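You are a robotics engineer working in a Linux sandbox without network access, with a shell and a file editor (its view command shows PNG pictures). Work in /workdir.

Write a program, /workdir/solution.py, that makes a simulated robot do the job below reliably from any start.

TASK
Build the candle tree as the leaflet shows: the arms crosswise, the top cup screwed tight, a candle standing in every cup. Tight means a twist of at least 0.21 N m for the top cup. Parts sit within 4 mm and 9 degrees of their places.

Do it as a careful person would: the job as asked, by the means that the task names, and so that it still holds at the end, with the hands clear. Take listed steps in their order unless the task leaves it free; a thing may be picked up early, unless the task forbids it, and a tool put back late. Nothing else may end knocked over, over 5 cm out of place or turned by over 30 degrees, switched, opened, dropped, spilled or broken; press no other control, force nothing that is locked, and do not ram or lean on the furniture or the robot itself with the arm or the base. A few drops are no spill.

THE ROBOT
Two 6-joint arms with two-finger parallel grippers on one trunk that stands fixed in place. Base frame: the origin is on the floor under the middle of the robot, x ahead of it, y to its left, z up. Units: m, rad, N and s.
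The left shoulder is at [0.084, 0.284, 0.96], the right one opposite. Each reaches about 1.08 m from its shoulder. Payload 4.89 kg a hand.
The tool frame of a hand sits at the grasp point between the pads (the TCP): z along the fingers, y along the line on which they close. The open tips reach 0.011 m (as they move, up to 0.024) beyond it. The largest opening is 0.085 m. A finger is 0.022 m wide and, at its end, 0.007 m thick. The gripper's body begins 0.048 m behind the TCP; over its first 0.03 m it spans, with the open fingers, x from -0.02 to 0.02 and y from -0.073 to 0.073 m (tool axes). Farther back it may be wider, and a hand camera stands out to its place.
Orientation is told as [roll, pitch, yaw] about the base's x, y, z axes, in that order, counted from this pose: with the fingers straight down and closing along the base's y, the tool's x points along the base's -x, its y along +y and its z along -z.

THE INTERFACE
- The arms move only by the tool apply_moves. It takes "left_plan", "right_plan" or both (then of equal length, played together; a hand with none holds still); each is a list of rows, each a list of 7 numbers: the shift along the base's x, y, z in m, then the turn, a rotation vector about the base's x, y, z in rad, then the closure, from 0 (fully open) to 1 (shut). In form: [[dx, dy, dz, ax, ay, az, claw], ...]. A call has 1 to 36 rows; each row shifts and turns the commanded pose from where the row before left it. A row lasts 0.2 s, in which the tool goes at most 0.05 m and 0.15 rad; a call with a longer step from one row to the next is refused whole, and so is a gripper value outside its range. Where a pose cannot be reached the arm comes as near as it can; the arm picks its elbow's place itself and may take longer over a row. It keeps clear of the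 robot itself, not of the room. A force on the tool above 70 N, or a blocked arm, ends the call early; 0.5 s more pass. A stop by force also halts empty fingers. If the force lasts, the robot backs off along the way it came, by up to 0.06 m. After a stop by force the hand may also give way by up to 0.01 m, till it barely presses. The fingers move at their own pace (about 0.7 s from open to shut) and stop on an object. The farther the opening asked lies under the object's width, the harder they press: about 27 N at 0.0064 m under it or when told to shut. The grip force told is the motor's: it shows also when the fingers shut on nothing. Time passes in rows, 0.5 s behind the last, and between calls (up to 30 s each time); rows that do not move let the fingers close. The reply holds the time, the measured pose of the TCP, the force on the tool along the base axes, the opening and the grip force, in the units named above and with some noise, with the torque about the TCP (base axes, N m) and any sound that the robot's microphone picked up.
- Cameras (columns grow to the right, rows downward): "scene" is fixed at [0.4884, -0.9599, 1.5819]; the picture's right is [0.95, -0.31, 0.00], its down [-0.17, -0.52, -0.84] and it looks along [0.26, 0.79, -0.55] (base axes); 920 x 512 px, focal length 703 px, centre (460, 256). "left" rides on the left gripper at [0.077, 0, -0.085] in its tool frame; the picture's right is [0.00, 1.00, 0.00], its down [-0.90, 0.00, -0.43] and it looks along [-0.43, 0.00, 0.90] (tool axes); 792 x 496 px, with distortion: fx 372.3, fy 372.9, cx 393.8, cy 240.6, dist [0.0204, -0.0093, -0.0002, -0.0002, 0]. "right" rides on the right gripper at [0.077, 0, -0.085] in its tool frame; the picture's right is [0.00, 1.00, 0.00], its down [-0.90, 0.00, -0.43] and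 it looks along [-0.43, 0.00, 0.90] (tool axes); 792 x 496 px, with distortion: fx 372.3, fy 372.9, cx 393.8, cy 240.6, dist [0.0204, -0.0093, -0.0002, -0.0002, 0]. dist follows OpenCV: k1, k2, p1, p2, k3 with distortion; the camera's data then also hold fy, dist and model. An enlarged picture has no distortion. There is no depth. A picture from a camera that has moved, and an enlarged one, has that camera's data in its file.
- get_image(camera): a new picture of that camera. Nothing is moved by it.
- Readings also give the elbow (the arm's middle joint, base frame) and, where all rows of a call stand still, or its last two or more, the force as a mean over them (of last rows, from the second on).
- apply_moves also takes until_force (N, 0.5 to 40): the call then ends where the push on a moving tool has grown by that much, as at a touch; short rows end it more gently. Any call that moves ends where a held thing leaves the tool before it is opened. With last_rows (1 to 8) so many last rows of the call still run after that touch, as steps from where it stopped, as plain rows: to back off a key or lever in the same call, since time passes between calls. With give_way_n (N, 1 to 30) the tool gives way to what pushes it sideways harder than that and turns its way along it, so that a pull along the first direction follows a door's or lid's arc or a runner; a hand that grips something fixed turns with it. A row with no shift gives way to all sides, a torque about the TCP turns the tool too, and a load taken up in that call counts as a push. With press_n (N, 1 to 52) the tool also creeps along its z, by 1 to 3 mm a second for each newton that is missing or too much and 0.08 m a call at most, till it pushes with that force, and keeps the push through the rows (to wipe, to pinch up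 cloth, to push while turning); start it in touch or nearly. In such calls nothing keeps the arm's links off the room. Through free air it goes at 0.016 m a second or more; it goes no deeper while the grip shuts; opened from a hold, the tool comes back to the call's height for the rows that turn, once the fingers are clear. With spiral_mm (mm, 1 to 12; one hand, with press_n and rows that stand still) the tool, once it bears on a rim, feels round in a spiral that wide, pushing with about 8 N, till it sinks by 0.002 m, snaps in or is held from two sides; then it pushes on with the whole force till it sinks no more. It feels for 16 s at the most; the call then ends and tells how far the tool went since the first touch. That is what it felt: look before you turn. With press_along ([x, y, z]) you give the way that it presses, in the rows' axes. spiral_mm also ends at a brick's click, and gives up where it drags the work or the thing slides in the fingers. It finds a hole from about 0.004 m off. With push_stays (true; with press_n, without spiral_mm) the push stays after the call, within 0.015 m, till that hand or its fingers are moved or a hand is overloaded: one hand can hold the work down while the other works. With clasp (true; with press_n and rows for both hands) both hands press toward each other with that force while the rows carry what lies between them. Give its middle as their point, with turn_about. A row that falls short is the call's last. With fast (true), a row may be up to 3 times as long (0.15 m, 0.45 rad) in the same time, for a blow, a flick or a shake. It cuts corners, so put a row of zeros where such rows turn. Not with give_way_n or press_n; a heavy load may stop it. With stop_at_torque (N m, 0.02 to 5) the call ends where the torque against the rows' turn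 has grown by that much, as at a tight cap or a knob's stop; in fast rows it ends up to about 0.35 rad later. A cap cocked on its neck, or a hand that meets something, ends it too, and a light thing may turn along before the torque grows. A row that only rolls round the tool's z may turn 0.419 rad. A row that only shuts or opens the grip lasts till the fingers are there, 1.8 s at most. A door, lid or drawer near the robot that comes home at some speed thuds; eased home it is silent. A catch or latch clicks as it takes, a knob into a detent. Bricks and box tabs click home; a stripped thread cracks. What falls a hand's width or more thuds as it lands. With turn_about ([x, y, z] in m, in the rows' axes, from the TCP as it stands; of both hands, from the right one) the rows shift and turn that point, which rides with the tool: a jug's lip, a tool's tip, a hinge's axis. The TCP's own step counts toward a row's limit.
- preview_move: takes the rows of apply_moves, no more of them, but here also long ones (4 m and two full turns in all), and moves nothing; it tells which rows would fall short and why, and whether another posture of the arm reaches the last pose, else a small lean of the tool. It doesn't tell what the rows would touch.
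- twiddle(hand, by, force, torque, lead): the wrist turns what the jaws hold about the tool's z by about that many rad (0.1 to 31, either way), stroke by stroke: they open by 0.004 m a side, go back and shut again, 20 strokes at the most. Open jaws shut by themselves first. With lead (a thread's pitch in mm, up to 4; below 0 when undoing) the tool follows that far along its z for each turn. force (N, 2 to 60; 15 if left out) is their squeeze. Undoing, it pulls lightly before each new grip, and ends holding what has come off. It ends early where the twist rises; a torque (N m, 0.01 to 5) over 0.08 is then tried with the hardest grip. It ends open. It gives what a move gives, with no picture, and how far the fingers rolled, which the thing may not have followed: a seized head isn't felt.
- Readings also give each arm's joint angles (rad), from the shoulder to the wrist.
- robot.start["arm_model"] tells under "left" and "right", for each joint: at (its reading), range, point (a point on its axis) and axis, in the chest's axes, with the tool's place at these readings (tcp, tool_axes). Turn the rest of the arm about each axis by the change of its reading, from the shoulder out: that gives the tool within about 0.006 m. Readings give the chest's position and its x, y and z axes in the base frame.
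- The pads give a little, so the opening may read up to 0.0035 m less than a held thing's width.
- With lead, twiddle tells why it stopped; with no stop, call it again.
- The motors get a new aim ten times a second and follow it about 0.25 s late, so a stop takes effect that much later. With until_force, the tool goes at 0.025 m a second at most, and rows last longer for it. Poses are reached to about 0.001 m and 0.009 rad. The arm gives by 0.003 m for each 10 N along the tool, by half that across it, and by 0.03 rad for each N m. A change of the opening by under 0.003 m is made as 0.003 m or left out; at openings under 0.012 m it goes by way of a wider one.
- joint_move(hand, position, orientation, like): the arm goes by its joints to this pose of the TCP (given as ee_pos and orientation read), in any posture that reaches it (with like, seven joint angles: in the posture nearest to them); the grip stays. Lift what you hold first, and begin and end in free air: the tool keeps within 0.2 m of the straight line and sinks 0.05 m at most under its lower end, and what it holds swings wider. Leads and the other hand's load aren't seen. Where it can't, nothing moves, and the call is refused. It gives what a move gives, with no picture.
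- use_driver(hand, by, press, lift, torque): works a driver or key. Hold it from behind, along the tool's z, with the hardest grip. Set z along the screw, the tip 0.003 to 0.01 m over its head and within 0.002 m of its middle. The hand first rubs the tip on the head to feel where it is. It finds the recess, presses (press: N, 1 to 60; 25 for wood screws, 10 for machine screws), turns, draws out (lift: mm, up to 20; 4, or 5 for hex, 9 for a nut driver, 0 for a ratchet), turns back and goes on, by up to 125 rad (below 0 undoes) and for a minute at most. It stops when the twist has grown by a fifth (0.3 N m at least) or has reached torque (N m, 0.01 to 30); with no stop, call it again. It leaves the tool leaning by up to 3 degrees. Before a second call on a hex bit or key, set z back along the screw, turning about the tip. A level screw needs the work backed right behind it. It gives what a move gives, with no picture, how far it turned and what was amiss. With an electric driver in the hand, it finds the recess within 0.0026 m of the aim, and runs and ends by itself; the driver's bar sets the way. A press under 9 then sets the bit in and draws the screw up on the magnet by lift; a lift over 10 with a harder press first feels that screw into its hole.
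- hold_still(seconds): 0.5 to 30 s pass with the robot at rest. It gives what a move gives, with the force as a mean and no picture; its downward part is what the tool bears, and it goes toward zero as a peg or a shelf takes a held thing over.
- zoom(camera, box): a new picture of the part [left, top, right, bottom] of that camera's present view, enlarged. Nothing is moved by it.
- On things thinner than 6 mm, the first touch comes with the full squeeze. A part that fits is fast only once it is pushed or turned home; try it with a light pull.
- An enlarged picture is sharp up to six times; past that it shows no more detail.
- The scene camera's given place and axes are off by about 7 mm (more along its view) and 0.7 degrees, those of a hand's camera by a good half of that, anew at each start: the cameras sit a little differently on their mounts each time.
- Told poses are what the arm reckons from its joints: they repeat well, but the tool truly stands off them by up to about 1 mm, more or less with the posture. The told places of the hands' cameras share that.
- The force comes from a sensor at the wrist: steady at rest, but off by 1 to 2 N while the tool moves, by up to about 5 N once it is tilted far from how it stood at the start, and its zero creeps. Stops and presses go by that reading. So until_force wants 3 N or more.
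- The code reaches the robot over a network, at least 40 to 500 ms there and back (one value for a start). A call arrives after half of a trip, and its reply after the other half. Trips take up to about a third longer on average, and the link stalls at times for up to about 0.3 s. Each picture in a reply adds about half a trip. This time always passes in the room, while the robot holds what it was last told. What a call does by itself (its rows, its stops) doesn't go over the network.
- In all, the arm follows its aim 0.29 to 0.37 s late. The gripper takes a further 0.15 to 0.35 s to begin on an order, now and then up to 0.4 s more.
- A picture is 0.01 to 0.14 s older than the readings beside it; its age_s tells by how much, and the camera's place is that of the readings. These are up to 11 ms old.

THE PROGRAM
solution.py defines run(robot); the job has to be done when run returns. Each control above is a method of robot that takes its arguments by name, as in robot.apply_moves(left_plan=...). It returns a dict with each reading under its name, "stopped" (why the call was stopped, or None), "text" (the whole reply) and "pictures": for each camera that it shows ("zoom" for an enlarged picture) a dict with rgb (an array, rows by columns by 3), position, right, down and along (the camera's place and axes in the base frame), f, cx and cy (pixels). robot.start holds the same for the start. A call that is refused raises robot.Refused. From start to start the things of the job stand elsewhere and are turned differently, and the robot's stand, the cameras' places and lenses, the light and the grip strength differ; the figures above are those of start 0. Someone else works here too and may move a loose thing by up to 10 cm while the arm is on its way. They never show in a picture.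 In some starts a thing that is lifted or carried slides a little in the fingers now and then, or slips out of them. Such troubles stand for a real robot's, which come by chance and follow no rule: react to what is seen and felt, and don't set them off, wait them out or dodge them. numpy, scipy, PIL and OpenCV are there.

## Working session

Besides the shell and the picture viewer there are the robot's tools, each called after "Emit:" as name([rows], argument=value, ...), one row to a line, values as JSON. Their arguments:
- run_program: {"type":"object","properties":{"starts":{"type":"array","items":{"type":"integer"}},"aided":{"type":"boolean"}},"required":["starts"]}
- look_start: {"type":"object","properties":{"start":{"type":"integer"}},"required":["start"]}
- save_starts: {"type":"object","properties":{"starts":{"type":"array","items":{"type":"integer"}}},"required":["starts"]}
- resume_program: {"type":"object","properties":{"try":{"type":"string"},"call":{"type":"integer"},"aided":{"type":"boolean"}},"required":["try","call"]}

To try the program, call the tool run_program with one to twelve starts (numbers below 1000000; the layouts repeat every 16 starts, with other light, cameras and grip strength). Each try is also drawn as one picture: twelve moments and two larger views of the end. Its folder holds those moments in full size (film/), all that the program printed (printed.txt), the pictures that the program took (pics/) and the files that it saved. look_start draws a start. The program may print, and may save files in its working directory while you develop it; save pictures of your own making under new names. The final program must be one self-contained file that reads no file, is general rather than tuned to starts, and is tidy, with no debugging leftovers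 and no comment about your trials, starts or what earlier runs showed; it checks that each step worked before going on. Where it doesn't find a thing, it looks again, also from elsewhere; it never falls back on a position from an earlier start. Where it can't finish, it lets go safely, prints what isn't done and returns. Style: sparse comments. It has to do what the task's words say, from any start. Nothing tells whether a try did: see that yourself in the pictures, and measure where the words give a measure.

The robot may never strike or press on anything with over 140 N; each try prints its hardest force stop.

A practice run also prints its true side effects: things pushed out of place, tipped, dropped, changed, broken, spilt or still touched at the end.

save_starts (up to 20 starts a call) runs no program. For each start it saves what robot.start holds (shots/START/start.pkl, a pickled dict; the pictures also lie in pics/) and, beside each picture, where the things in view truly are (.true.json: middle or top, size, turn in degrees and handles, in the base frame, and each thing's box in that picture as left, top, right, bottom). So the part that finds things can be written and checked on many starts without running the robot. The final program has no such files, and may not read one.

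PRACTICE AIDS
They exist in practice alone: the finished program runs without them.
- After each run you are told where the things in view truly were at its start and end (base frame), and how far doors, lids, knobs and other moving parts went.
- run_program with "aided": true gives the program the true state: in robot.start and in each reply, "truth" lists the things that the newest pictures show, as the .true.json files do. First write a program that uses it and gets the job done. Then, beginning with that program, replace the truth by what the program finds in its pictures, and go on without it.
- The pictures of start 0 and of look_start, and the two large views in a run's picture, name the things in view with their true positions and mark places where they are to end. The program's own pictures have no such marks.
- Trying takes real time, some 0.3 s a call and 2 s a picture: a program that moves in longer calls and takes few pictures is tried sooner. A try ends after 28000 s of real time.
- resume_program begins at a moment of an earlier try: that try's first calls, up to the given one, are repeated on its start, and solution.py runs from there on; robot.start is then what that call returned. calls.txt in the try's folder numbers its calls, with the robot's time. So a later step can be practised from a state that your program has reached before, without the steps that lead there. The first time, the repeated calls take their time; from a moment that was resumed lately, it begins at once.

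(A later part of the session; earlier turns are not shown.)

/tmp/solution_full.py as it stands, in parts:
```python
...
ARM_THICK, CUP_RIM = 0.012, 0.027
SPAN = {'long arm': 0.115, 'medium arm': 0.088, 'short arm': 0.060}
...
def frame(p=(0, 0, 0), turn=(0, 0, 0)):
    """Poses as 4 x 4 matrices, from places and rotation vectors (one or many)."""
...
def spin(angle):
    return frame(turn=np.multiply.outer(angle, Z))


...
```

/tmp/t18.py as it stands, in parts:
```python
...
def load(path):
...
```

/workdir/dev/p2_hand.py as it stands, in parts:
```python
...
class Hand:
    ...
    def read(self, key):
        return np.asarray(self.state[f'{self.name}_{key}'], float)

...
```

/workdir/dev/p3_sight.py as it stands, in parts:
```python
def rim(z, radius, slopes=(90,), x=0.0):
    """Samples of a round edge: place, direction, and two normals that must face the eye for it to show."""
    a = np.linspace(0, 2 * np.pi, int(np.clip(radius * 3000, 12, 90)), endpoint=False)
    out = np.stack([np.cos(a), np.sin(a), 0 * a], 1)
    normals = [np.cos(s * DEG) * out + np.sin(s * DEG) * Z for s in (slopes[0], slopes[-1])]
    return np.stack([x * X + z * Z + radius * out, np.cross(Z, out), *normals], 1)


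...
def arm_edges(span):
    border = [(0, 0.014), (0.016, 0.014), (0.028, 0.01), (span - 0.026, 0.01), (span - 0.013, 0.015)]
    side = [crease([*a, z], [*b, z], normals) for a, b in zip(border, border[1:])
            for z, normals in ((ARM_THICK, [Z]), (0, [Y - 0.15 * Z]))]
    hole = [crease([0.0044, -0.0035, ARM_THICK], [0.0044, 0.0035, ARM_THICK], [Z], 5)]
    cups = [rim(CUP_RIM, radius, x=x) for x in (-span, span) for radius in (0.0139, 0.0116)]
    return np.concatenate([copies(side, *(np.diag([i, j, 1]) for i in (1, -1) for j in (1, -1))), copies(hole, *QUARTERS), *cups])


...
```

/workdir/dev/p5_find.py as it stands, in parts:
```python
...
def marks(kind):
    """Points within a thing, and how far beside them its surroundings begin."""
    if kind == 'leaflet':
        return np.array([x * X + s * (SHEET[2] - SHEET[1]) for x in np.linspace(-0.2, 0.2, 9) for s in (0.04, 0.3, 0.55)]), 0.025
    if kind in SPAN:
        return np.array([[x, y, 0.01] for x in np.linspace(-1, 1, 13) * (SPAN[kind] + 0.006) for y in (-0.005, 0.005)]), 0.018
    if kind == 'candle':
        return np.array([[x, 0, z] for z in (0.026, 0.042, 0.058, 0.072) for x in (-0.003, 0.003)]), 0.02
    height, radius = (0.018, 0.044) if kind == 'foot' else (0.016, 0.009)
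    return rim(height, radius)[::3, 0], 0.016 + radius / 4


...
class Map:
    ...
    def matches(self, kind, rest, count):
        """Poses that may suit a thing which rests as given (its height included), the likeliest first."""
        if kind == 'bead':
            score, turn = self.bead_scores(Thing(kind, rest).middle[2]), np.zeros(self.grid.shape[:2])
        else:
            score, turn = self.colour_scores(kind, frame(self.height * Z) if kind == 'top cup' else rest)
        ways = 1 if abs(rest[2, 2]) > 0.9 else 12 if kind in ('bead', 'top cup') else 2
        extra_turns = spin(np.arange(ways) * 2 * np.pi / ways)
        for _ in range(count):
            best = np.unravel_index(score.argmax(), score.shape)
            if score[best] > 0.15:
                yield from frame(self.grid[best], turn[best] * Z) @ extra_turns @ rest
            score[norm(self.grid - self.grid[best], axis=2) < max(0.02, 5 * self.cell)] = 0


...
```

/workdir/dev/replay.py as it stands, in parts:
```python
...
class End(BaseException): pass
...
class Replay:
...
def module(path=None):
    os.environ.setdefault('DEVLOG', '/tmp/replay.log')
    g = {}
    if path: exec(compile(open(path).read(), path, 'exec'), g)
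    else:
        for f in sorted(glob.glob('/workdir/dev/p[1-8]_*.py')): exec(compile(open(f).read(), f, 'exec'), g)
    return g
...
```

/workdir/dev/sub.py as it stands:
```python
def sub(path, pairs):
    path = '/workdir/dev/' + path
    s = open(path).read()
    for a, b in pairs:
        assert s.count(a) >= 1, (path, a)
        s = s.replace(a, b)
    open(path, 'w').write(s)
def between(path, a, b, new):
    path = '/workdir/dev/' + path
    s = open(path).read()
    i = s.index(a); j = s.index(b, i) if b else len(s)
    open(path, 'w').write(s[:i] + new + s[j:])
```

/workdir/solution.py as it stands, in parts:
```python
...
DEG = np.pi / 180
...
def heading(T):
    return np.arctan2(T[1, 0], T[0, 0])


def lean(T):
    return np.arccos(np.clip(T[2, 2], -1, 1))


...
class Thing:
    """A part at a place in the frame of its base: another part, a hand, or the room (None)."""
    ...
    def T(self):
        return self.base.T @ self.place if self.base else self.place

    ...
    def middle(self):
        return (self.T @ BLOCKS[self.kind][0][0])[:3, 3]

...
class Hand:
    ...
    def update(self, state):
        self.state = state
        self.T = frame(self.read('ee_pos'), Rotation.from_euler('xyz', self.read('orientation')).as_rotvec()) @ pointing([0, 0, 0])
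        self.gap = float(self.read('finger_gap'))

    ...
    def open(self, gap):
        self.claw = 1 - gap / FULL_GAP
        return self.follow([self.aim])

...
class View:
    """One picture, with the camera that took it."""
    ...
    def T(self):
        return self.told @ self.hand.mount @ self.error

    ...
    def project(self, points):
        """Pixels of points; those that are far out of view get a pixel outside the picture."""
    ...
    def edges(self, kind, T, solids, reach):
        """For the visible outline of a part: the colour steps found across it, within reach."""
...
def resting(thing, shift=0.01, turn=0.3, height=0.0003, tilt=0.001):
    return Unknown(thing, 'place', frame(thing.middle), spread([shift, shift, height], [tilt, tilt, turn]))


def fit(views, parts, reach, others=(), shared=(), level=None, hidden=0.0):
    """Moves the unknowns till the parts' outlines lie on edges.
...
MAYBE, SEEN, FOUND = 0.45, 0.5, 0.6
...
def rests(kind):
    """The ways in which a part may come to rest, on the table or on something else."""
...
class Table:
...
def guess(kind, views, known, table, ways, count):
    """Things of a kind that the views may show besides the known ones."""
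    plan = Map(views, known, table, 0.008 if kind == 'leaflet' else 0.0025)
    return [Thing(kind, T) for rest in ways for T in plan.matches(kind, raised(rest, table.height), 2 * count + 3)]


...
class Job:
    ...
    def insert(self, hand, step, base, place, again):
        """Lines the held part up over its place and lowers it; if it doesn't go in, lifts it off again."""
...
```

```bash
cd /workdir; for s in 36 39 44; do echo "=== $s"; grep -v "^      " runs/027_start$s/log.txt | awk '/TOPPLE/{c=1} c' | grep -vE "^  tree|^  stock|^things|^  base|^  placed" | cut -c1-330 | head -75; done
```

```text
=== 36
TOPPLE short arm 90 [[-0.5    0.866  0.   ]
 [ 0.703 -0.025  0.756]]
take short arm left 0.049 tilt 54 0.048 0.028 [0.941 0.357 0.741] relay
  loose short arm 0.82 [-0.198 -0.478 -0.267] -0.0 [err [-1.   0.5  1.4] yaw -0.2 lean 0.0 true 0]
  loose short arm 0.81 [-0.09  -0.153 -0.278] 0.0 [err [-1.1  0.4  1.1] yaw -0.2 lean 0.0 true 0]
  held short arm 0.8 [0.723 0.384 0.636] [-0.032 -0.117  0.212] [err [0.2 0.4 0. ] yaw -0.2 lean 90.2 true 90]
  lower -1.5 [0.417 0.415]
  loose short arm 0.8 [ 0.34   0.5   -0.808] 0.4 [err [-0.5  1.   0.7] yaw 0.4 lean 90.3 true 90]
TOPPLE long arm 90 [[ 1.    -0.     0.   ]
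 [ 0.634  0.07   0.756]]
take long arm right 0.05 tilt 45 0.048 0.028 [0.645 0.245 0.741] relay
  loose long arm 0.29 [-5.591 -0.561 -0.189] 2.7 [err [-7.1 75.6  1.4] yaw 3.1 lean 0.1 true 0]
TOPPLE trouble the long arm is not where it was
TOPPLE bead 90 [[0.993 0.118 0.   ]
 [0.626 0.068 0.757]]
take bead left 0.042 tilt 36 0.052000000000000005 0.032 [0.927 0.123 0.741] relay
  loose bead 0.76 [-0.544  0.123  0.236] -0.0 [err [-0.7  1.2  1.1] lean 0.0 true 0]
  loose bead 0.72 [-0.13  -0.276 -0.373] 0.0 [err [-0.9  0.9  0.7] lean 0.0 true 0]
  held bead 0.67 [0.177 0.344 0.135] [-0.01  -0.025  0.027] [err [0.4 0.2 1.9] lean 89.5 true 90]
  lower 19.3 [-0.441  0.309]
TOPPLE trouble something is under the bead
TOPPLE bead 65 [[-0.511 -0.749  0.423]
 [ 0.827  0.02   0.751]]
take bead left 0.046 tilt 12 0.052000000000000005 0.032 [0.898 0.195 0.741] relay
  loose bead 0.75 [-0.037 -0.504  0.196] -0.0 [err [-1.   0.9  1. ] lean 0.0 true 0]
  loose bead 0.71 [-0.585 -0.216  0.256] -0.0 [err [-1.6  0.7  1.3] lean 0.0 true 0]
  held bead 0.64 [ 0.286  0.467 -0.399] [-0.004  0.004  0.012] [err [-0.4  0.   2.5] lean 64.8 true 65]
  lower 3.0 [ 0.052 -0.38 ]
  loose bead 0.68 [-2.348  4.019  0.189] 1.5 [err [-0.3  0.   0.7] lean 69.2 true 58]
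TOPPLE top cup 90 [[ 0.366  0.931  0.   ]
 [ 0.634 -0.246  0.756]]
take top cup right 0.042 tilt 36 0.05160000000000001 0.0316 [ 0.666 -0.184  0.741] relay
  loose top cup 0.79 [ 0.515 -0.238 -0.27 ] -0.0 [err [-0.2  0.9  1.1] lean 0.0 true 0]
  loose top cup 0.75 [ 1.258  0.268 -0.274] 0.0 [err [1.1 1.2 0.8] lean 0.0 true 0]
  held top cup 0.72 [ 0.473  1.283 -0.608] [-0.003 -0.057 -0.096] [err [ 0.1  1.4 -1.4] lean 90.0 true 90]
  lower -0.9 [-0.407 -0.382]
  loose top cup 0.75 [-0.805  0.6   -0.143] 0.1 [err [0.2 1.6 0.2] lean 90.1 true 90]
TOPPLE top cup 180 [[-0.     0.    -1.   ]
 [ 0.64  -0.08   0.776]]
take top cup right 0.025 tilt 120 0.05160000000000001 0.0316 [ 0.633 -0.246  0.756] relay
  loose top cup 0.74 [ 0.207  0.156 -0.054] -0.2 [err [0.4 1.8 0.1] lean 90.7 true 90]
  loose top cup 0.68 [-0.185  0.598  0.158] 0.1 [err [0.2 2.4 0.3] lean 90.2 true 90]
  held top cup 0.67 [ 1.489  1.01  -0.505] [-0.027  0.195  0.175] [err [-0.7  1.8 -1.3] lean 179.4 true 179]
  lower -1.5 [0.11  0.051]
  loose top cup 0.73 [-1.372  0.974  0.014] 0.0 [err [-0.4  1.   1. ] lean 179.0 true 180]
TROUBLE toppled
find long arm [(0.81, array([0.647, 0.17 , 0.747]), 0)] rest [(0.43, array([0.644, 0.195, 0.756]), 172), (0.42, array([0.652, 0.146, 0.752]), 169)] [err [0.1 1.3 1.4] yaw -0.0 lean 0.0 true 0]
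find long arm [(0.79, array([0.647, 0.17 , 0.747]), 0)] rest [(0.36, array([0.647, 0.17 , 0.747]), 48), (0.33, array([0.647, 0.168, 0.743]), 56)] [err [0.  0.7 1.1] yaw -0.1 lean 0.0 true 0]
find short arm [(0.46, array([ 0.683, -0.029,  0.757]), 175), (0.45, array([ 0.7  , -0.016,  0.761]), 174)] rest [(0.41, array([ 0.714, -0.008,  0.755]), 83), (0.41, array([ 0.705, -0.023,  0.761]), 101)] [err [-14.1 -15.7  -4.8] yaw 2.7 lean 175.3 true 90]
find short arm [] rest [(0.41, array([ 0.682, -0.031,  0.759]), 175), (0.38, array([ 0.678, -0.028,  0.751]), 104)] 
find short arm [] rest [(0.42, array([ 0.705, -0.022,  0.758]), 110), (0.42, array([ 0.698, -0.018,  0.763]), 178)] 
find top cup [(0.73, array([ 0.639, -0.078,  0.758]), 180)] rest [(0.51, array([1.059, 0.68 , 0.759]), 118), (0.49, array([ 0.64 , -0.077,  0.757]), 96)] [err [0.1 1.9 1.2] lean 179.6 true 180]
find top cup [(0.62, array([ 0.639, -0.078,  0.757]), 180)] rest [(0.4, array([ 0.641, -0.078,  0.755]), 77), (0.37, array([ 0.643, -0.079,  0.756]), 91)] [err [0.1 1.7 0.1] lean 179.8 true 180]
find bead [(0.66, array([0.817, 0.016, 0.758]), 58), (0.47, array([ 1.111, -0.467,  0.753]), 46), (0.47, array([0.749, 0.015, 0.754]), 97), (0.46, array([ 0.648, -0.046,  0.757]), 61), (0.46, array([ 1.278, -0.399,  0.762]), 42)] rest [(0.62, array([0.817, 0.016, 0.758]), 64), (0.62, array([0.817, 0.016, 0.758]), 115)] [err [-0.
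find bead [(0.66, array([0.817, 0.015, 0.757]), 59)] rest [(0.6, array([0.817, 0.015, 0.756]), 89), (0.59, array([0.818, 0.015, 0.756]), 91)] [err [-0.7  1.3  0.8] lean 58.5 true 58]
find bead [] rest [(0.33, array([ 1.114, -0.464,  0.758]), 56), (0.32, array([ 1.114, -0.465,  0.757]), 56)] 
find bead [] rest [(0.45, array([0.748, 0.016, 0.758]), 93), (0.39, array([0.748, 0.016, 0.759]), 87)] 
find bead [] rest [(0.5, array([ 0.648, -0.049,  0.754]), 95), (0.5, array([ 0.65 , -0.049,  0.75 ]), 66)] 
  adopt bead 0.26
find short arm [] rest [(0.43, array([ 0.703, -0.025,  0.749]), 65), (0.41, array([ 0.678, -0.028,  0.753]), 99)] 
find bead [(0.5, array([ 1.281, -0.309,  0.76 ]), 40), (0.49, array([ 0.655, -0.041,  0.759]), 113), (0.47, array([0.75 , 0.014, 0.755]), 81)] rest [(0.47, array([0.75 , 0.014, 0.757]), 63), (0.47, array([0.749, 0.015, 0.755]), 87)] [err [ 463.  -322.6    3.8] lean 40.2 true 58]
find bead [] rest [(0.46, array([ 1.28 , -0.301,  0.761]), 37), (0.45, array([ 1.288, -0.304,  0.754]), 37)] 
find bead [] rest [(0.43, array([ 0.654, -0.042,  0.754]), 69), (0.41, array([ 0.655, -0.04 ,  0.757]), 66)] 
find bead [] rest [(0.48, array([0.748, 0.017, 0.759]), 91), (0.46, array([0.749, 0.017, 0.76 ]), 89)] 
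site [0. 0.] 0 13.03316269982411
take bead left 0.039 tilt 45 0.052000000000000005 0.032 [0.825 0.024 0.75 ] 
  loose bead 0.74 [ 0.522 -0.482  0.098] 0.2 [err [-0.2  0.9  0.9] lean 59.4 true 58]
  loose bead 0.79 [-0.134 -0.206  0.139] 0.3 [err [-0.4  0.7  1. ] lean 61.3 true 58]
  held bead 0.65 [ 0.713  0.316 -0.467] [-0.012 -0.077  0.003] [err [-1.5  0.6  0.9] lean 0.1 true 3]
  held bead 0.68 [ 0.254  0.054 -0.456] [-0.001  0.029 -0.004] [err [-2.2  0.7  1.2] lean 0.4 true 3]
  lower 115.1 [-0.006  0.043]
  pressed 106.6 [-1.106  0.243]
  spiral 26.9 [-1.106  0.243]
  lower 0.3 [-1.206  0.043]
take long arm left 0.043 tilt 30 0.048 0.028 [0.647 0.17  0.741] 
=== 39
TOPPLE medium arm 90 [[-1.     0.     0.   ]
 [ 0.696 -0.18   0.754]]
take medium arm left 0.048 tilt 45 0.048 0.028 [0.795 0.49  0.739] relay
  loose medium arm 0.79 [0.701 0.08  0.431] -0.2 [err [1.1 0.2 0.2] yaw -0.2 lean 0.1 true 0]
  loose medium arm 0.77 [-0.037 -0.216  0.403] -0.1 [err [1.1 0.  0.6] yaw -0.3 lean 0.1 true 0]
  held medium arm 0.73 [-0.286  0.127 -0.034] [-0.083  0.182  0.069] [err [ 0.3 -0.5  0.2] yaw 0.4 lean 90.2 true 90]
  lower -0.8 [ 0.899 -0.35 ]
  loose medium arm 0.77 [ 1.066 -0.371 -0.034] -0.4 [err [-0.4 -0.3  0.4] yaw -0.4 lean 90.0 true 90]
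TOPPLE short arm 90 [[ 1.    -0.     0.   ]
 [ 0.684  0.03   0.754]]
take short arm left 0.046 tilt 54 0.048 0.028 [0.904 0.334 0.739] relay
  loose short arm 0.72 [0.534 0.746 0.446] -0.3 [err [0.3 0.4 0.4] yaw -0.2 lean 0.1 true 0]
  loose short arm 0.76 [0.407 0.566 0.153] -1.1 [err [0.7 1.  0.6] yaw -1.2 lean 0.1 true 0]
  held short arm 0.73 [ 0.216 -0.067  0.065] [ 0.068  0.096 -0.088] [err [-0.3 -0.2 -1.2] yaw -0.2 lean 90.1 true 90]
  lower -1.6 [-0.216 -0.203]
  loose short arm 0.73 [ 0.554 -0.131 -0.068] -0.4 [err [ 0.1 -0.2  0.4] yaw -0.4 lean 89.8 true 90]
TOPPLE bead 90 [[ 0.432  0.902  0.   ]
 [ 0.684 -0.103  0.755]]
take bead left 0.043 tilt 30 0.052000000000000005 0.032 [0.91  0.458 0.74 ] relay
  loose bead 0.67 [ 0.327 -0.092  0.34 ] 0.0 [err [ 0.4 -0.4  0.5] lean 0.0 true 0]
  loose bead 0.7 [-0.912 -0.145  0.017] -0.0 [err [-0.5 -0.6  0.6] lean 0.0 true 0]
  held bead 0.58 [ 0.008  0.019 -0.086] [-0.006 -0.05   0.024] [err [-0.2 -0.2  1.1] lean 89.9 true 90]
  lower 22.1 [-0.282  0.015]
TOPPLE trouble something is under the bead
TOPPLE bead 65 [[-0.007 -0.906  0.423]
 [ 0.69   0.043  0.749]]
take bead left 0.042 tilt 36 0.052000000000000005 0.032 [0.99  0.228 0.74 ] relay
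  loose bead 0.69 [ 0.018 -0.013  0.414] -0.0 [err [0.4 0.1 0.4] lean 0.0 true 0]
  loose bead 0.73 [-0.813  0.249 -0.038] 0.0 [err [-0.4  0.3  0.4] lean 0.0 true 0]
  held bead 0.67 [ 0.212  0.027 -0.321] [ 0.017  0.072 -0.075] [err [0.2 0.7 1. ] lean 65.0 true 65]
  lower 19.9 [-0.546 -0.771]
TOPPLE trouble something is under the bead
TOPPLE top cup 90 [[-0.544  0.839  0.   ]
 [ 0.73   0.105  0.755]]
take top cup right 0.041 tilt 36 0.05160000000000001 0.0316 [0.791 0.006 0.74 ] relay
  loose top cup 0.78 [ 0.871 -0.023 -0.357] 0.0 [err [ 1.1 -0.4  0.2] lean 0.0 true 0]
  loose top cup 0.76 [ 1.283  0.175 -0.207] -0.0 [err [ 2.4 -0.2  0. ] lean 0.0 true 0]
  held top cup 0.69 [-0.052 -0.322 -1.001] [-0.018 -0.058  0.093] [err [ 1.  -1.2 -0.7] lean 89.5 true 90]
  lower 1.5 [-0.178  0.346]
  loose top cup 0.68 [-1.049 -3.722  0.096] 0.0 [err [-0.  -0.7 -0.7] lean 92.6 true 87]
TOPPLE top cup 180 None
TROUBLE toppled
  held bead 0.44 [-0.706 -0.288 -0.503] [ 0.     0.023 -0.003] [err [10.  -2.9 -0.5] lean 0.1 true 8]
  lower 0.9 [-0.167  0.052]
  loose bead 0.7 [-6.842  2.242  0.47 ] -0.0 [err [ 0.2  0.2 -0.1] lean 0.0 true 0]
find medium arm [(0.67, array([ 0.692, -0.185,  0.754]), 90), (0.56, array([ 0.691, -0.128,  0.749]), 92), (0.51, array([ 0.691, -0.158,  0.749]), 92)] rest [(0.44, array([ 0.7  , -0.194,  0.739]), 58), (0.43, array([ 0.697, -0.182,  0.759]), 176)] [err [ 0.7 -0.6 -0.1] yaw -0.5 lean 90.1 true 90]
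find medium arm [(0.73, array([ 0.692, -0.185,  0.754]), 90)] rest [(0.4, array([ 0.696, -0.183,  0.758]), 178), (0.28, array([ 0.697, -0.179,  0.745]), 0)] [err [ 0.8 -0.7  0.1] yaw -0.4 lean 90.3 true 90]
find short arm [(0.56, array([0.687, 0.012, 0.751]), 91), (0.51, array([ 0.688, -0.01 ,  0.754]), 93)] rest [(0.45, array([ 0.689, -0.06 ,  0.753]), 102), (0.44, array([0.684, 0.055, 0.752]), 95)] [err [ 0.3 -7.1 -3.3] yaw 0.7 lean 91.1 true 90]
find short arm [(0.57, array([0.687, 0.015, 0.753]), 91)] rest [(0.33, array([0.694, 0.013, 0.754]), 176), (0.33, array([ 0.693, -0.001,  0.743]), 170)] [err [ 0.3 -4.3 -0.8] yaw 0.3 lean 90.9 true 90]
find top cup [(0.66, array([0.719, 0.116, 0.756]), 88)] rest [(0.51, array([ 0.994, -0.495,  0.756]), 106), (0.5, array([0.984, 0.727, 0.759]), 123)] [err [-0.3 -0.6 -0.3] lean 88.3 true 87]
find top cup [(0.66, array([0.718, 0.116, 0.757]), 87)] rest [(0.39, array([0.725, 0.117, 0.75 ]), 112), (0.35, array([0.724, 0.117, 0.75 ]), 168)] [err [-0.5 -0.5  0.5] lean 86.9 true 87]
find bead [] rest [(0.49, array([0.831, 0.733, 0.744]), 57), (0.49, array([0.83 , 0.732, 0.745]), 57)] 
  adopt bead 0.22
find bead [] rest [(0.43, array([ 0.976, -0.493,  0.75 ]), 105), (0.42, array([ 0.971, -0.493,  0.75 ]), 75)] 
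site [-0.075  0.   ] 0 82.0159781126882
take foot left 0.05 tilt 0 0.028 0.008 [0.889 0.156 0.739] 
  loose foot 0.72 [-0.151  0.439 -0.033] 0.0 [err [-0.  -0.3 -0. ] yaw 0.0 lean 0.0 true 0]
  loose foot 0.77 [ 0.4   -0.185  0.017] 0.0 [err [ 0.4 -0.4 -0. ] yaw 0.0 lean 0.0 true 0]
  lower 1.5 [-1.182  0.063]
  loose foot 0.72 [-2.345  0.387  0.078] 0.0 [err [ 0.7 -0.3  0.1] yaw 0.0 lean 0.0 true 0]
take bead left 0.042 tilt 42 0.052000000000000005 0.032 [0.683 0.182 0.74 ] 
  loose bead 0.68 [-0.422  0.184  0.363] -0.0 [err [-0.7  0.6  0.3] lean 0.0 true 0]
  loose bead 0.71 [-0.321 -0.011  0.345] -0.0 [err [-1.   0.5  0.6] lean 0.0 true 0]
  held bead 0.69 [-0.154 -0.007  0.968] [-0.001  0.013  0.005] [err [ 0.1 -0.1  0.6] lean 0.4 true 0]
  held bead 0.63 [-0.176 -0.027  0.154] [ 0.006  0.009 -0.035] [err [-0.1 -0.2  0.1] lean 0.4 true 0]
  lower 0.8 [-0.348 -0.075]
take long arm left 0.042 tilt 30 0.048 0.028 [0.685 0.409 0.739] 
  loose long arm 0.73 [ 0.668  0.909 -0.416] 0.1 [err [ 0.7  0.5 -0.4] yaw 0.3 lean 0.1 true 0]
  loose long arm 0.7 [0.052 0.622 0.283] -0.0 [err [ 0.8  1.2 -0.2] yaw 0.2 lean 0.1 true 0]
  held long arm 0.73 [ 0.18  -0.055 -0.343] [-0.034 -0.373  0.243] [err [-0.7 -1.  -0.3] yaw -0.4 lean 0.5 true 1]
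  held long arm 0.73 [-0.044  0.011  0.048] [-0.048 -0.04   0.006] [err [-0.5 -1.  -0.5] yaw 0.1 lean 0.6 true 1]
  lower -0.6 [ 0.508 -0.518]
take bead right 0.041 tilt 36 0.052000000000000005 0.032 [0.995 0.024 0.74 ] 
  loose bead 0.72 [-0.857 -1.068  0.256] 0.0 [err [-0.1 -1.   0.5] lean 0.0 true 0]
  loose bead 0.69 [ 0.163  0.046 -0.227] -0.0 [err [ 0.  -1.   0.2] lean 0.0 true 0]
=== 44
TOPPLE long arm 90 [[ 1.    -0.     0.   ]
 [ 0.634 -0.14   0.755]]
take long arm left 0.047 tilt 54 0.048 0.028 [0.878 0.506 0.74 ] relay
  loose long arm 0.81 [ 0.586 -0.313 -0.212] 0.1 [err [ 0.3 -0.7  0.3] yaw -0.1 lean 0.1 true 0]
  loose long arm 0.79 [-0.246  0.014 -0.187] -0.0 [err [ 0.  -0.7  0.1] yaw -0.1 lean 0.1 true 0]
  held long arm 0.76 [0.513 0.113 0.339] [-0.039 -0.276 -0.186] [err [-0.9 -0.8  0.2] yaw 0.4 lean 90.0 true 90]
  lower -1.3 [-0.562  0.211]
  loose long arm 0.76 [-0.406 -0.595 -0.803] -0.2 [err [ 0.1 -0.6 -0.2] yaw -0.2 lean 90.3 true 90]
TOPPLE short arm 90 [[-1.     0.     0.   ]
 [ 0.646 -0.08   0.755]]
take short arm left 0.048 tilt 36 0.048 0.028 [0.89  0.304 0.74 ] relay
  loose short arm 0.77 [ 0.53  -0.131  0.038] -0.1 [err [0.3 0.3 0.7] yaw -0.3 lean 0.0 true 0]
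  loose short arm 0.75 [ 0.088  0.111 -0.069] -0.2 [err [0.4 0.4 0.6] yaw -0.5 lean 0.1 true 0]
  held short arm 0.73 [ 0.14  -0.188  0.186] [0.121 0.249 0.057] [err [-0.  -0.9 -0.3] yaw -0.1 lean 90.7 true 90]
  lower -1.3 [ 0.581 -0.255]
  loose short arm 0.35 [-1.563  1.497 -0.006] -0.5 [err [ 6.  -4.5  1.3] yaw -0.6 lean 84.7 true 90]
TOPPLE trouble the short arm is not where it was
TOPPLE bead 90 [[-0.238  0.971  0.   ]
 [ 0.643  0.056  0.756]]
take bead left 0.042 tilt 30 0.052000000000000005 0.032 [0.723 0.207 0.74 ] relay
  loose bead 0.26 [ 4.898 -0.522  0.039] 0.0 [err [-63.7 -53.4   0.2] lean 0.0 true 0]
TOPPLE trouble the bead is not where it was
TOPPLE bead 65 [[-0.43   0.798  0.423]
 [ 0.646  0.059  0.75 ]]
take bead left 0.045 tilt 12 0.052000000000000005 0.032 [0.943 0.184 0.74 ] relay
  loose bead 0.7 [ 0.221 -0.088  0.239] 0.0 [err [0.2 0.4 0.6] lean 0.0 true 0]
  loose bead 0.73 [-0.719  0.026  0.293] 0.0 [err [-0.5  0.4  0.9] lean 0.0 true 0]
  held bead 0.61 [ 0.262 -0.139 -0.151] [-0.01   0.006  0.01 ] [err [-1.1 -0.5  1.9] lean 64.9 true 65]
  lower 2.2 [0.688 0.677]
  loose bead 0.73 [ 1.326 -2.043  0.248] 0.2 [err [-0.7 -1.  -0.1] lean 60.0 true 58]
TOPPLE top cup 90 [[ 0.772  0.635  0.   ]
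 [ 0.626 -0.091  0.755]]
take top cup right 0.034 tilt 36 0.05160000000000001 0.0316 [ 0.95  -0.236  0.74 ] relay
  loose top cup 0.78 [-0.254  0.835 -0.283] 0.0 [err [-0.3  1.4  0.5] lean 0.0 true 0]
  loose top cup 0.79 [ 0.262  0.254 -0.05 ] 0.0 [err [-0.1  1.6  0.4] lean 0.0 true 0]
  held top cup 0.72 [0.428 0.346 0.211] [-0.008 -0.048 -0.002] [err [-0.6 -0.  -1.1] lean 90.0 true 90]
  lower 27.2 [-0.123 -1.098]
TOPPLE trouble something is under the top cup
TOPPLE top cup 180 [[-0.    -0.    -1.   ]
 [ 0.64   0.22   0.775]]
take top cup left 0.025 tilt 120 0.05160000000000001 0.0316 [ 0.627 -0.092  0.812] relay
  loose top cup 0.31 [0.883 0.949 0.002] -1.0 [err [ 223.   339.2 -224.5] lean 89.8 true 33]
TOPPLE trouble the top cup is not where it was
TROUBLE toppled
TROUBLE no place to put the top cup down
TROUBLE no place to put the top cup down
TROUBLE no place to put the top cup down
TROUBLE no place to put the top cup down
  lower 71.8 [627.358 -90.712]
```

```bash
cd /workdir; cat > /tmp/t15.py <<'E'
import sys; sys.path.insert(0,'/workdir/dev')
from replay import *
run, kind, count = sys.argv[1], sys.argv[2], int(sys.argv[3])
g = module(f'{run}/solution.py')
keep = []
sift0 = g['sift']
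def sift(guesses, views, known, table, *a):
    def pack(v): return {**{k: x for k, x in v.__dict__.items() if k != 'hand'}, 'mount': v.hand.mount, 'wood': v.hand.wood}
    if guesses and guesses[0].kind == kind and g['LAST']['job'].calibrated:
        keep.append(([(t.kind, t.T) for t in guesses], [pack(v) for v in views], [(t.kind, t.T) for t in known], dict(table.__dict__), g['LAST'].get('truth')))
        if len(keep) == count: raise End('got')
    return sift0(guesses, views, known, table, *a)
g['sift'] = sift
try: g['run'](Replay(run))
except End as e: print('end', e)
pickle.dump(keep, open(sys.argv[4], 'wb'))
E
(python3 /tmp/t15.py runs/027_start36 'short arm' 4 /tmp/arm36.pkl; python3 /tmp/t15.py runs/025_start60 'medium arm' 6 /tmp/arm60.pkl) & (python3 /tmp/t15.py runs/027_start39 'short arm' 2 /tmp/arm39s.pkl; python3 /tmp/t15.py runs/027_start39 'medium arm' 2 /tmp/arm39m.pkl); wait
cat > /tmp/t16.py <<'E'
import sys; sys.path.insert(0,'/workdir/dev')
from replay import *
g = module(); globals().update({k: v for k, v in g.items() if not k.startswith('__')})
class H: pass
def unpack(d):
    v = View.__new__(View); v.__dict__.update(d); v.hand = H(); v.hand.mount, v.hand.wood = d['mount'], d['wood']; return v
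ims = []
for name, kind, p in (('36', 'short arm', [0.697, -0.014]), ('60', 'medium arm', [0.71, 0.335]), ('39s', 'short arm', [0.694, 0.02]), ('39m', 'medium arm', [0.699, -0.185])):
    best = None
    for guesses, views, things, tb, truth in pickle.load(open(f'/tmp/arm{name}.pkl', 'rb')):
        views = [unpack(v) for v in views]
        known = [Thing(k, T) for k, T in things]
        table = Table(); table.__dict__.update(tb)
        if len(views) > 2:
            t0 = time.process_time()
            gs = guess(kind, views, known, table, rests(kind), 1)
            print(name, len(views), 'guesses', [(((t.middle[:2] - p) * 1000).round().tolist(), round(heading(t.T) / DEG)) for t in gs if abs(t.T[2, 2]) < 0.1 and norm(t.middle[:2] - p) < 0.05])
            open('/tmp/replay.log', 'w'); found = sift(gs, views, known, table, MAYBE)
            print('   found', [(((t.middle[:2] - p) * 1000).round().tolist(), round(heading(t.T) / DEG), round(lean(t.T) / DEG), round(fit(views, [resting(t, 0.0001, 0.001)], 0.001, known)[0], 2)) for t in found], round(time.process_time() - t0, 1))
            best = best or (found and found[0])
        elif best and len(ims) < 2 * (1 + ['36', '60', '39s', '39m'].index(name)):
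            t = best; print('   near', fit(views, [resting(t, turn=0.5, tilt=0.2, height=0.01)], 0.003, known))
            for v in views:
                im = v.rgb[..., ::-1].copy(); f = v.edges(t.kind, t.T, [], 0.0006)
                if f:
                    pts, _, pixel, off, st = f
                    w = (st * np.exp(-0.5 * off ** 2 / np.hypot(0.6 * pixel, 0.0002)[:, None] ** 2)).sum(1)
                    for q, s in zip(v.project(pts), w / (w + 0.15)): cv2.circle(im, q.astype(int).tolist(), 2, (0, 255, 0) if s > 0.5 else (255, 0, 0), -1)
                ims.append(im[:496])
cv2.imwrite('/tmp/v.png', np.vstack([np.hstack(ims[i:i + 2]) for i in range(0, min(len(ims), 6), 2)]))
E
python3 /tmp/t16.py
```

```text
Trouble: toppled
end got
Trouble: toppled
end got
Trouble: toppled
end got
Trouble: the bead slipped out of the left hand
Trouble: the medium arm slipped out of the left hand
end got
36 7 guesses [([8.0, -11.0], -150), ([8.0, -11.0], 30), ([-17.0, -14.0], 35), ([-17.0, -14.0], -145), ([15.0, 9.0], 30), ([15.0, 9.0], -150), ([35.0, 6.0], -145), ([35.0, 6.0], 35), ([-35.0, -26.0], 35), ([-35.0, -26.0], -145)]
   found [([-14.0, -15.0], 33, 175, 0.47), ([3.0, -2.0], 33, 174, 0.48)] 3.4
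   near [0.4228324097732475]
36 14 guesses [([8.0, -11.0], -150), ([8.0, -11.0], 30), ([-20.0, -14.0], 35), ([-20.0, -14.0], -145), ([25.0, 1.0], -150), ([25.0, 1.0], 30), ([-25.0, -34.0], -140), ([-25.0, -34.0], 40)]
   found [] 6.2
60 7 guesses [([5.0, 5.0], 180), ([5.0, 5.0], 0), ([-25.0, 5.0], 180), ([-25.0, 5.0], 0), ([35.0, 5.0], 180), ([35.0, 5.0], 0)]
   found [([-0.0, 7.0], 1, 90, 0.77), ([-71.0, 1.0], -178, 107, 0.42), ([12.0, 6.0], 1, 179, 0.48)] 3.6
   near [0.7806076337635438]
60 14 guesses [([2.0, 10.0], 0), ([2.0, 10.0], 180), ([-23.0, 10.0], 0), ([-23.0, 10.0], 180), ([22.0, 12.0], 0), ([22.0, 12.0], 180)]
   found [([-1.0, 7.0], 1, 91, 0.77)] 6.2
39s 7 guesses [([-2.0, -7.0], -90), ([-2.0, -7.0], 90), ([-9.0, -27.0], 90), ([-9.0, -27.0], -90), ([-12.0, 38.0], 95), ([-12.0, 38.0], -85)]
   found [([-7.0, -8.0], 94, 91, 0.6), ([-6.0, -30.0], 94, 93, 0.54)] 2.9
   near [0.6109797250267164]
39m 7 guesses [([-2.0, 5.0], -90), ([-2.0, 5.0], 90), ([-4.0, 28.0], -85), ([-4.0, 28.0], 95), ([1.0, -15.0], -90), ([1.0, -15.0], 90)]
   found [([-7.0, 0.0], -90, 90, 0.7), ([-8.0, 57.0], 90, 92, 0.59), ([-8.0, 27.0], 90, 92, 0.55)] 3.0
   near [0.7615650600280836]
```

View /tmp/v.png

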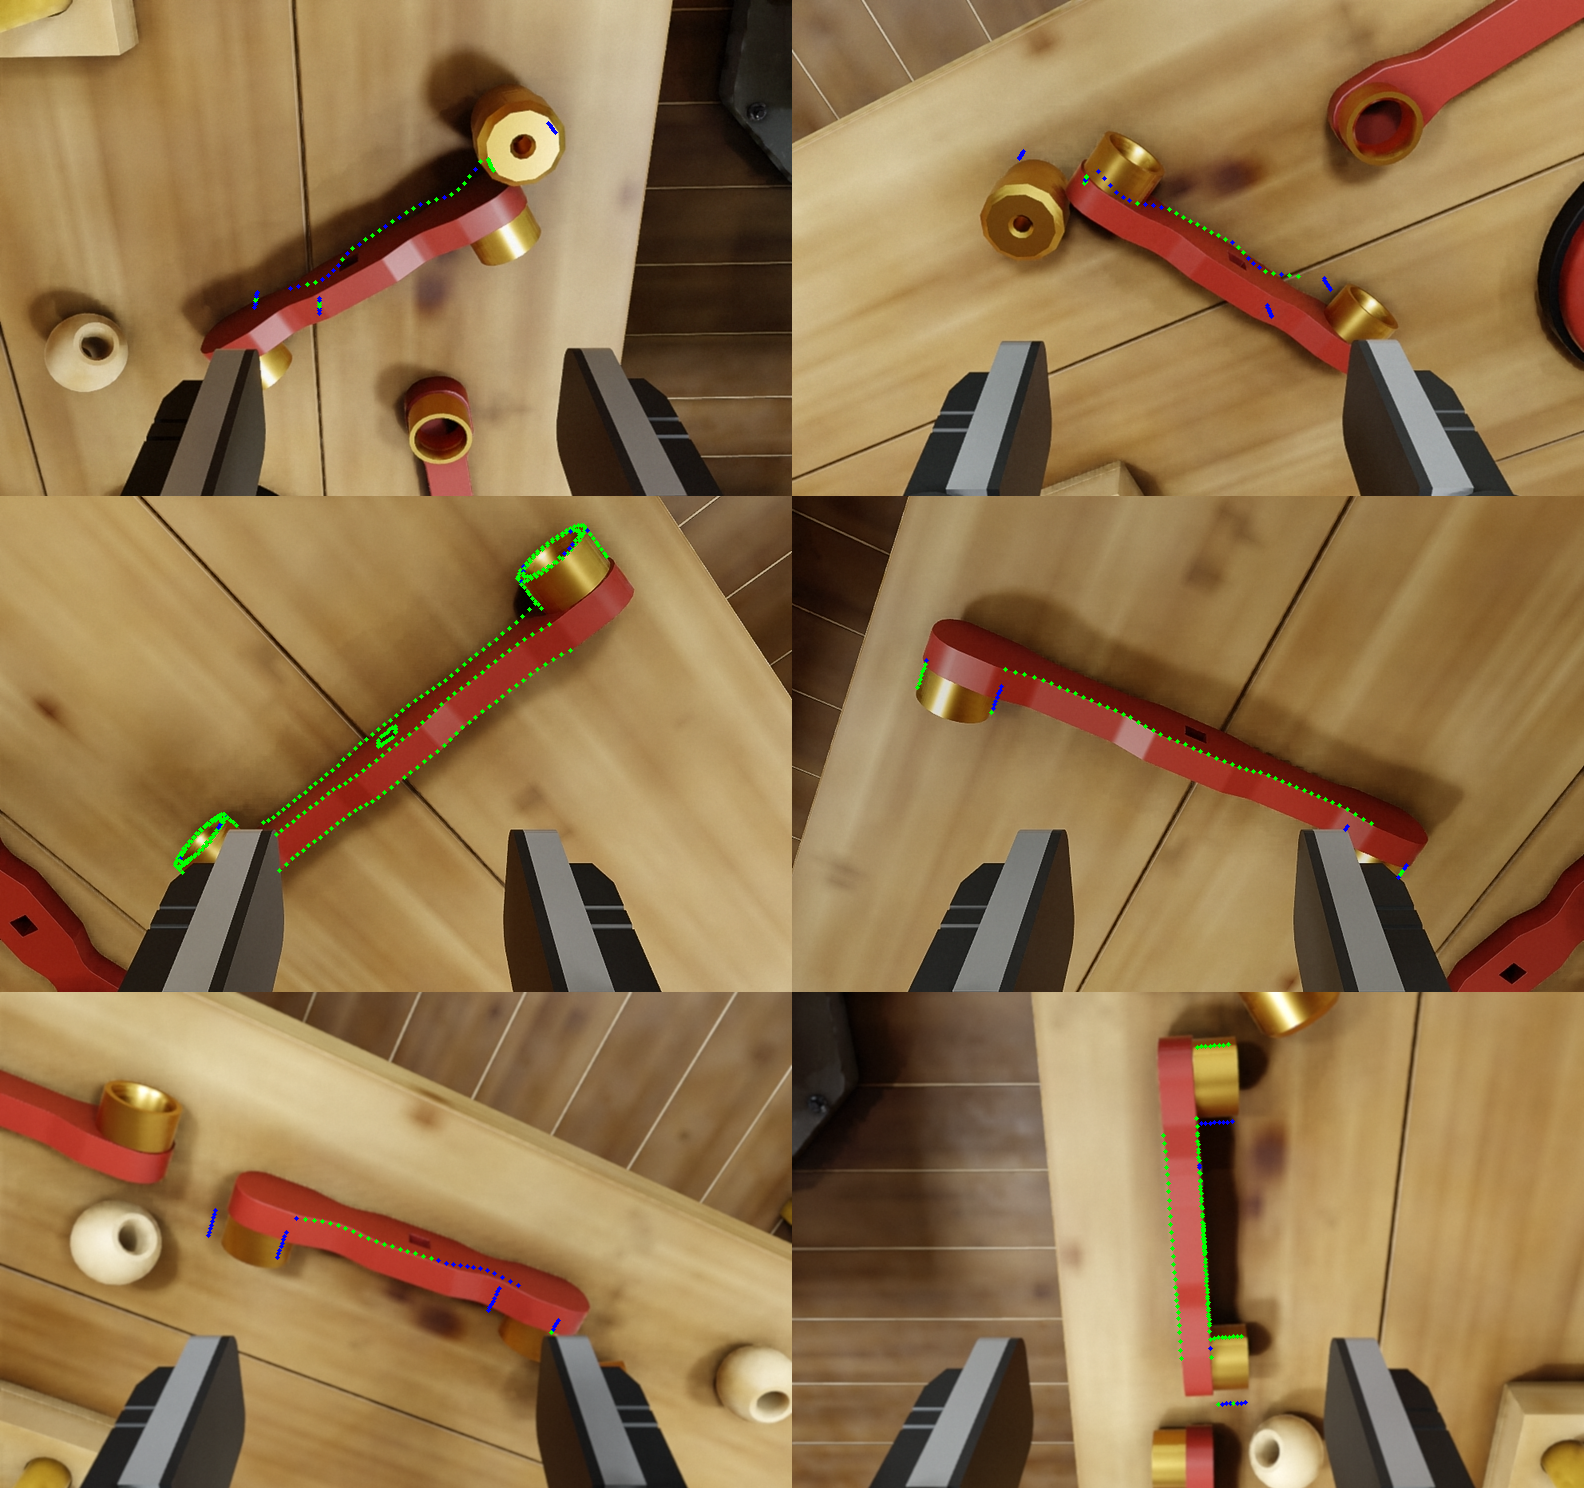

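```bash
cd /workdir; cat > /tmp/e.py <<'E'
exec(open('dev/sub.py').read())
sub('p3_sight.py', [
('''            for z, normals in ((ARM_THICK, [Z]), (0, [Y - 0.15 * Z]))]
''', '''            for z, normals in ((ARM_THICK, [Z]), (ARM_THICK, [Y, -Z]), (0, [Y - 0.15 * Z]), (0, [-Y, -Z]))]
    end = rim(0, 0.016, (-90,), span)
    side.append(end[(end[:, 0, 0] > span) & (end[:, 0, 1] > 0)])
'''),
('''    cups = [rim(CUP_RIM, radius, x=x) for x in (-span, span) for radius in (0.0139, 0.0116)]
''', '''    cups = [rim(CUP_RIM, radius, slopes, x) for x in (-span, span)
            for radius, slopes in ((0.0139, (90,)), (0.0139, (0, -90)), (0.0116, (90,)))]
''')])
sub('p5_find.py', [
('''        return np.array([[x, y, 0.01] for x in np.linspace(-1, 1, 13) * (SPAN[kind] + 0.006) for y in (-0.005, 0.005)]), 0.018
''', '''        bar = [[x, y, 0.008] for x in np.linspace(-1, 1, 13) * (SPAN[kind] + 0.006) for y in (-0.005, 0.005)]
        return np.array(bar + [[side * SPAN[kind] + x, 0, 0.02] for side in (1, -1) for x in (-0.008, 0.008)]), 0.018
''')])
E
cp dev/p5_find.py /tmp/p5_old.py; python3 /tmp/e.py; python3 /tmp/t16.py
```

```text
36 7 guesses [([10.0, -4.0], -150), ([10.0, -4.0], 30), ([-7.0, -14.0], 30), ([-7.0, -14.0], -150), ([28.0, 6.0], 25), ([28.0, 6.0], -155), ([-25.0, -24.0], 40), ([-25.0, -24.0], -140)]
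   found [([3.0, -5.0], -150, 90, 0.76)] 4.3
   near [0.7326139815230478]
36 14 guesses [([-25.0, -21.0], 35), ([-25.0, -21.0], -145), ([10.0, -4.0], -150), ([10.0, -4.0], 30), ([28.0, 6.0], 25), ([28.0, 6.0], -155)]
   found [([3.0, -5.0], -150, 90, 0.75)] 7.9
60 7 guesses [([-3.0, 5.0], 0), ([-3.0, 5.0], 180), ([-25.0, 7.0], 180), ([-25.0, 7.0], 0), ([20.0, 5.0], -175), ([20.0, 5.0], 5), ([40.0, 7.0], -175), ([40.0, 7.0], 5)]
   found [([-0.0, 7.0], 1, 90, 0.79)] 4.5
   near [0.776995462156331]
60 14 guesses [([-5.0, 7.0], 5), ([-5.0, 7.0], -175), ([17.0, 10.0], 5), ([17.0, 10.0], -175), ([-25.0, 5.0], 180), ([-25.0, 5.0], 0), ([37.0, 7.0], -175), ([37.0, 7.0], 5)]
   found [([-1.0, 6.0], 1, 90, 0.78)] 8.2
39s 7 guesses [([-7.0, -17.0], 90), ([-7.0, -17.0], -90), ([-4.0, 30.0], -85), ([-4.0, 30.0], 95), ([-2.0, -37.0], -90), ([-2.0, -37.0], 90)]
   found [([-5.0, -38.0], -87, 89, 0.57), ([-6.0, -19.0], 93, 92, 0.53)] 3.5
   near [0.44035815898199376]
39m 7 guesses [([-4.0, 28.0], -85), ([-4.0, 28.0], 95), ([-4.0, 5.0], -85), ([-4.0, 5.0], 95), ([-4.0, -15.0], -90), ([-4.0, -15.0], 90), ([-4.0, -35.0], 90), ([-4.0, -35.0], -90)]
   found [([-7.0, 2.0], 91, 91, 0.62), ([-7.0, 28.0], 90, 91, 0.52)] 3.8
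   near [0.6682483639855487]
```

View /tmp/v.png

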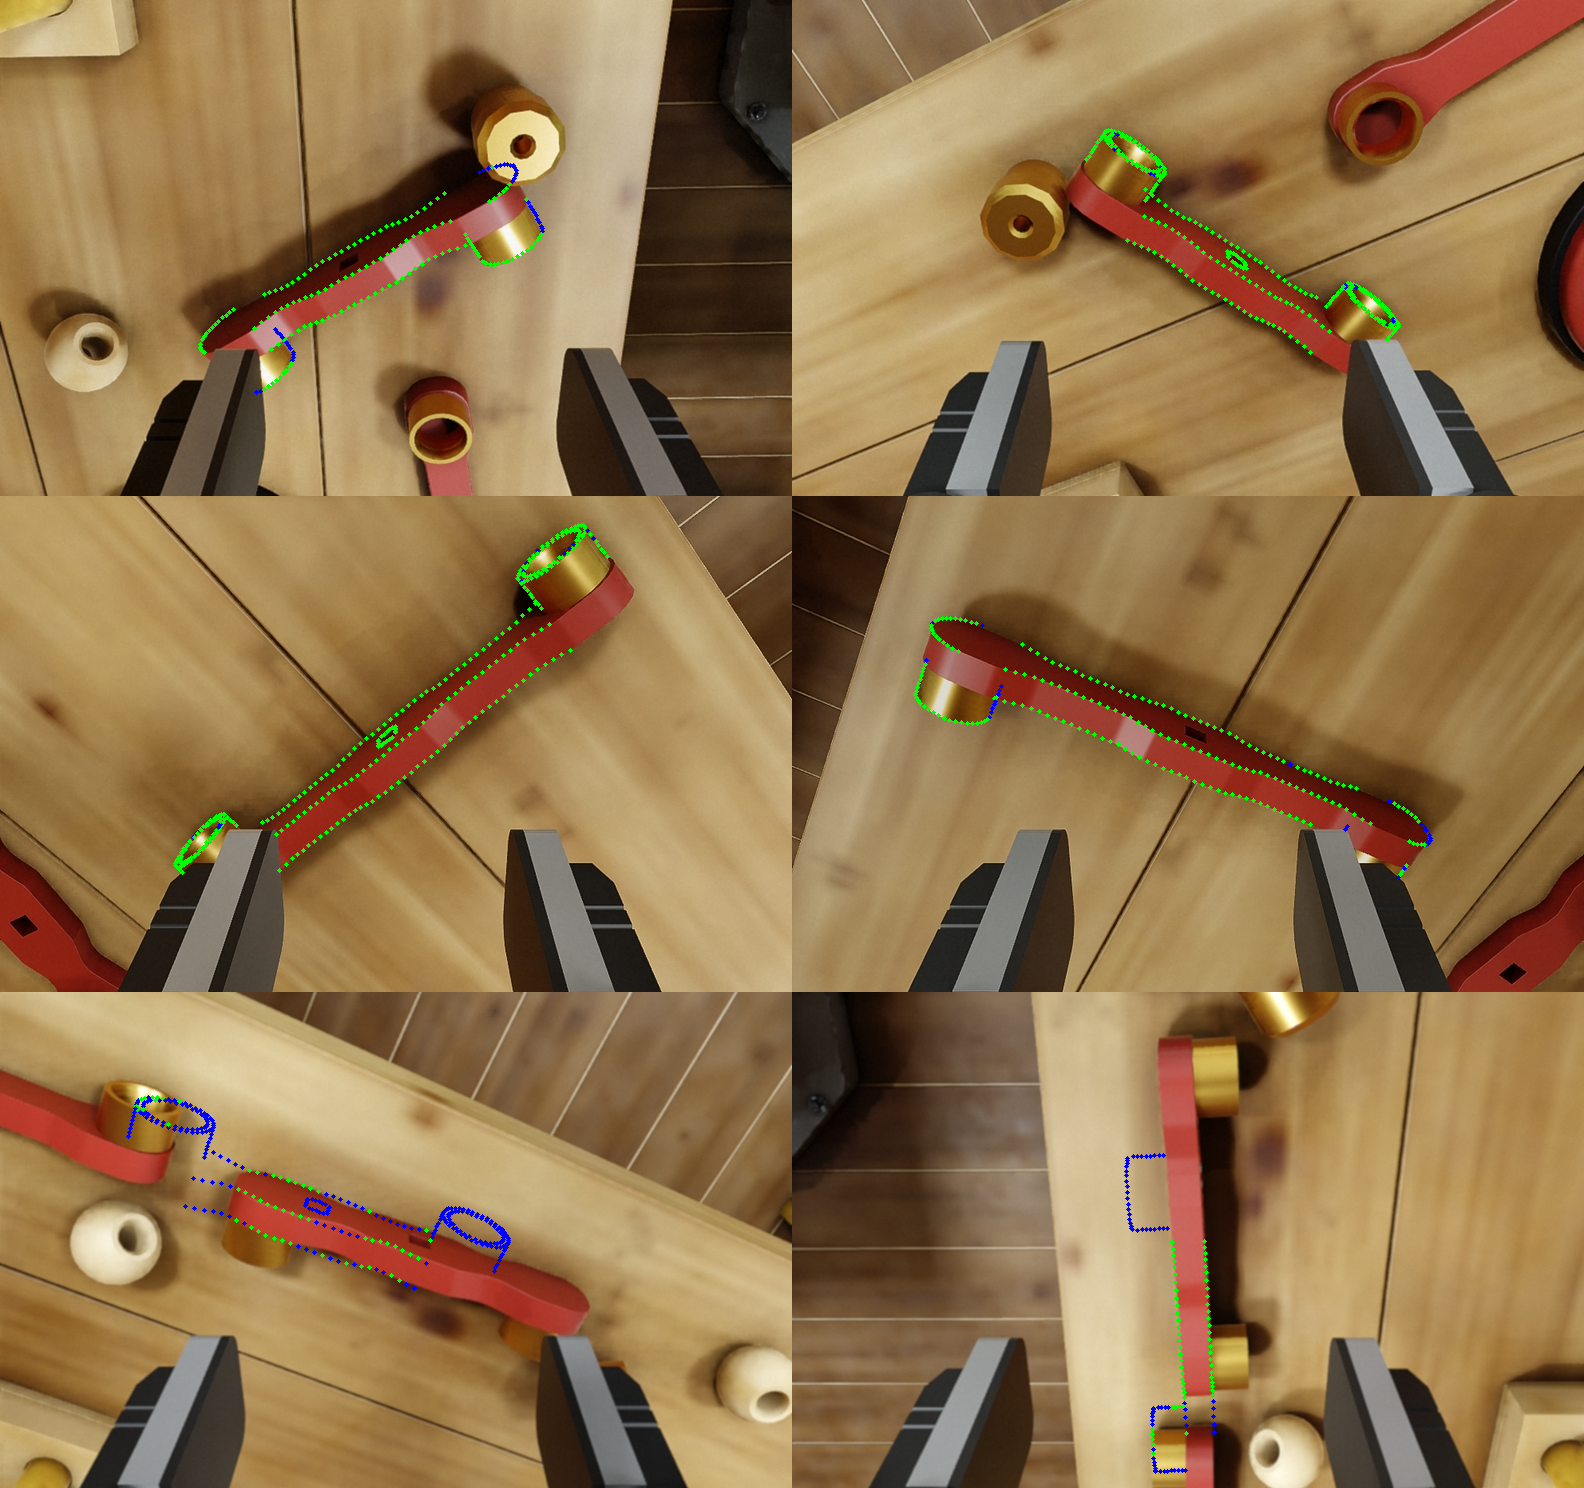

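```bash
cd /workdir; cp /tmp/p5_old.py dev/p5_find.py; cat > /tmp/e.py <<'E'
exec(open('dev/sub.py').read())
sub('p5_find.py', [
('''        ways = 1 if abs(rest[2, 2]) > 0.9 else 12 if kind in ('bead', 'top cup') else 2
        extra_turns = spin(np.arange(ways) * 2 * np.pi / ways)
''', '''        if abs(rest[2, 2]) > 0.9:
            variants = [frame()]
        elif kind in ('bead', 'top cup'):
            variants = spin(np.arange(12) * np.pi / 6)
        else:
            variants = [frame(x * X, turn * Z) for x in (-0.008, 0, 0.008) for turn in (0, np.pi)]
'''),
("@ extra_turns @ rest", "@ variants @ rest")])
E
python3 /tmp/e.py; python3 /tmp/t16.py | grep -v guesses
```

```text
   found [([3.0, -9.0], -149, 91, 0.52)] 6.3
   near [0.5319569631087278]
   found [] 11.5
   found [([-0.0, 7.0], 1, 90, 0.79)] 6.3
   near [0.7785076118898544]
   found [([-1.0, 6.0], 1, 90, 0.78)] 11.3
   found [([-7.0, -2.0], 93, 90, 0.66), ([-5.0, -44.0], -87, 89, 0.58), ([-4.0, -66.0], 92, 91, 0.47), ([-6.0, -25.0], -87, 89, 0.48)] 5.7
   near [0.709580182573552]
   found [([-7.0, 0.0], -89, 89, 0.71), ([-8.0, 57.0], 90, 91, 0.58), ([-7.0, 21.0], 90, 91, 0.54)] 5.6
   near [0.7617815911004064]
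```

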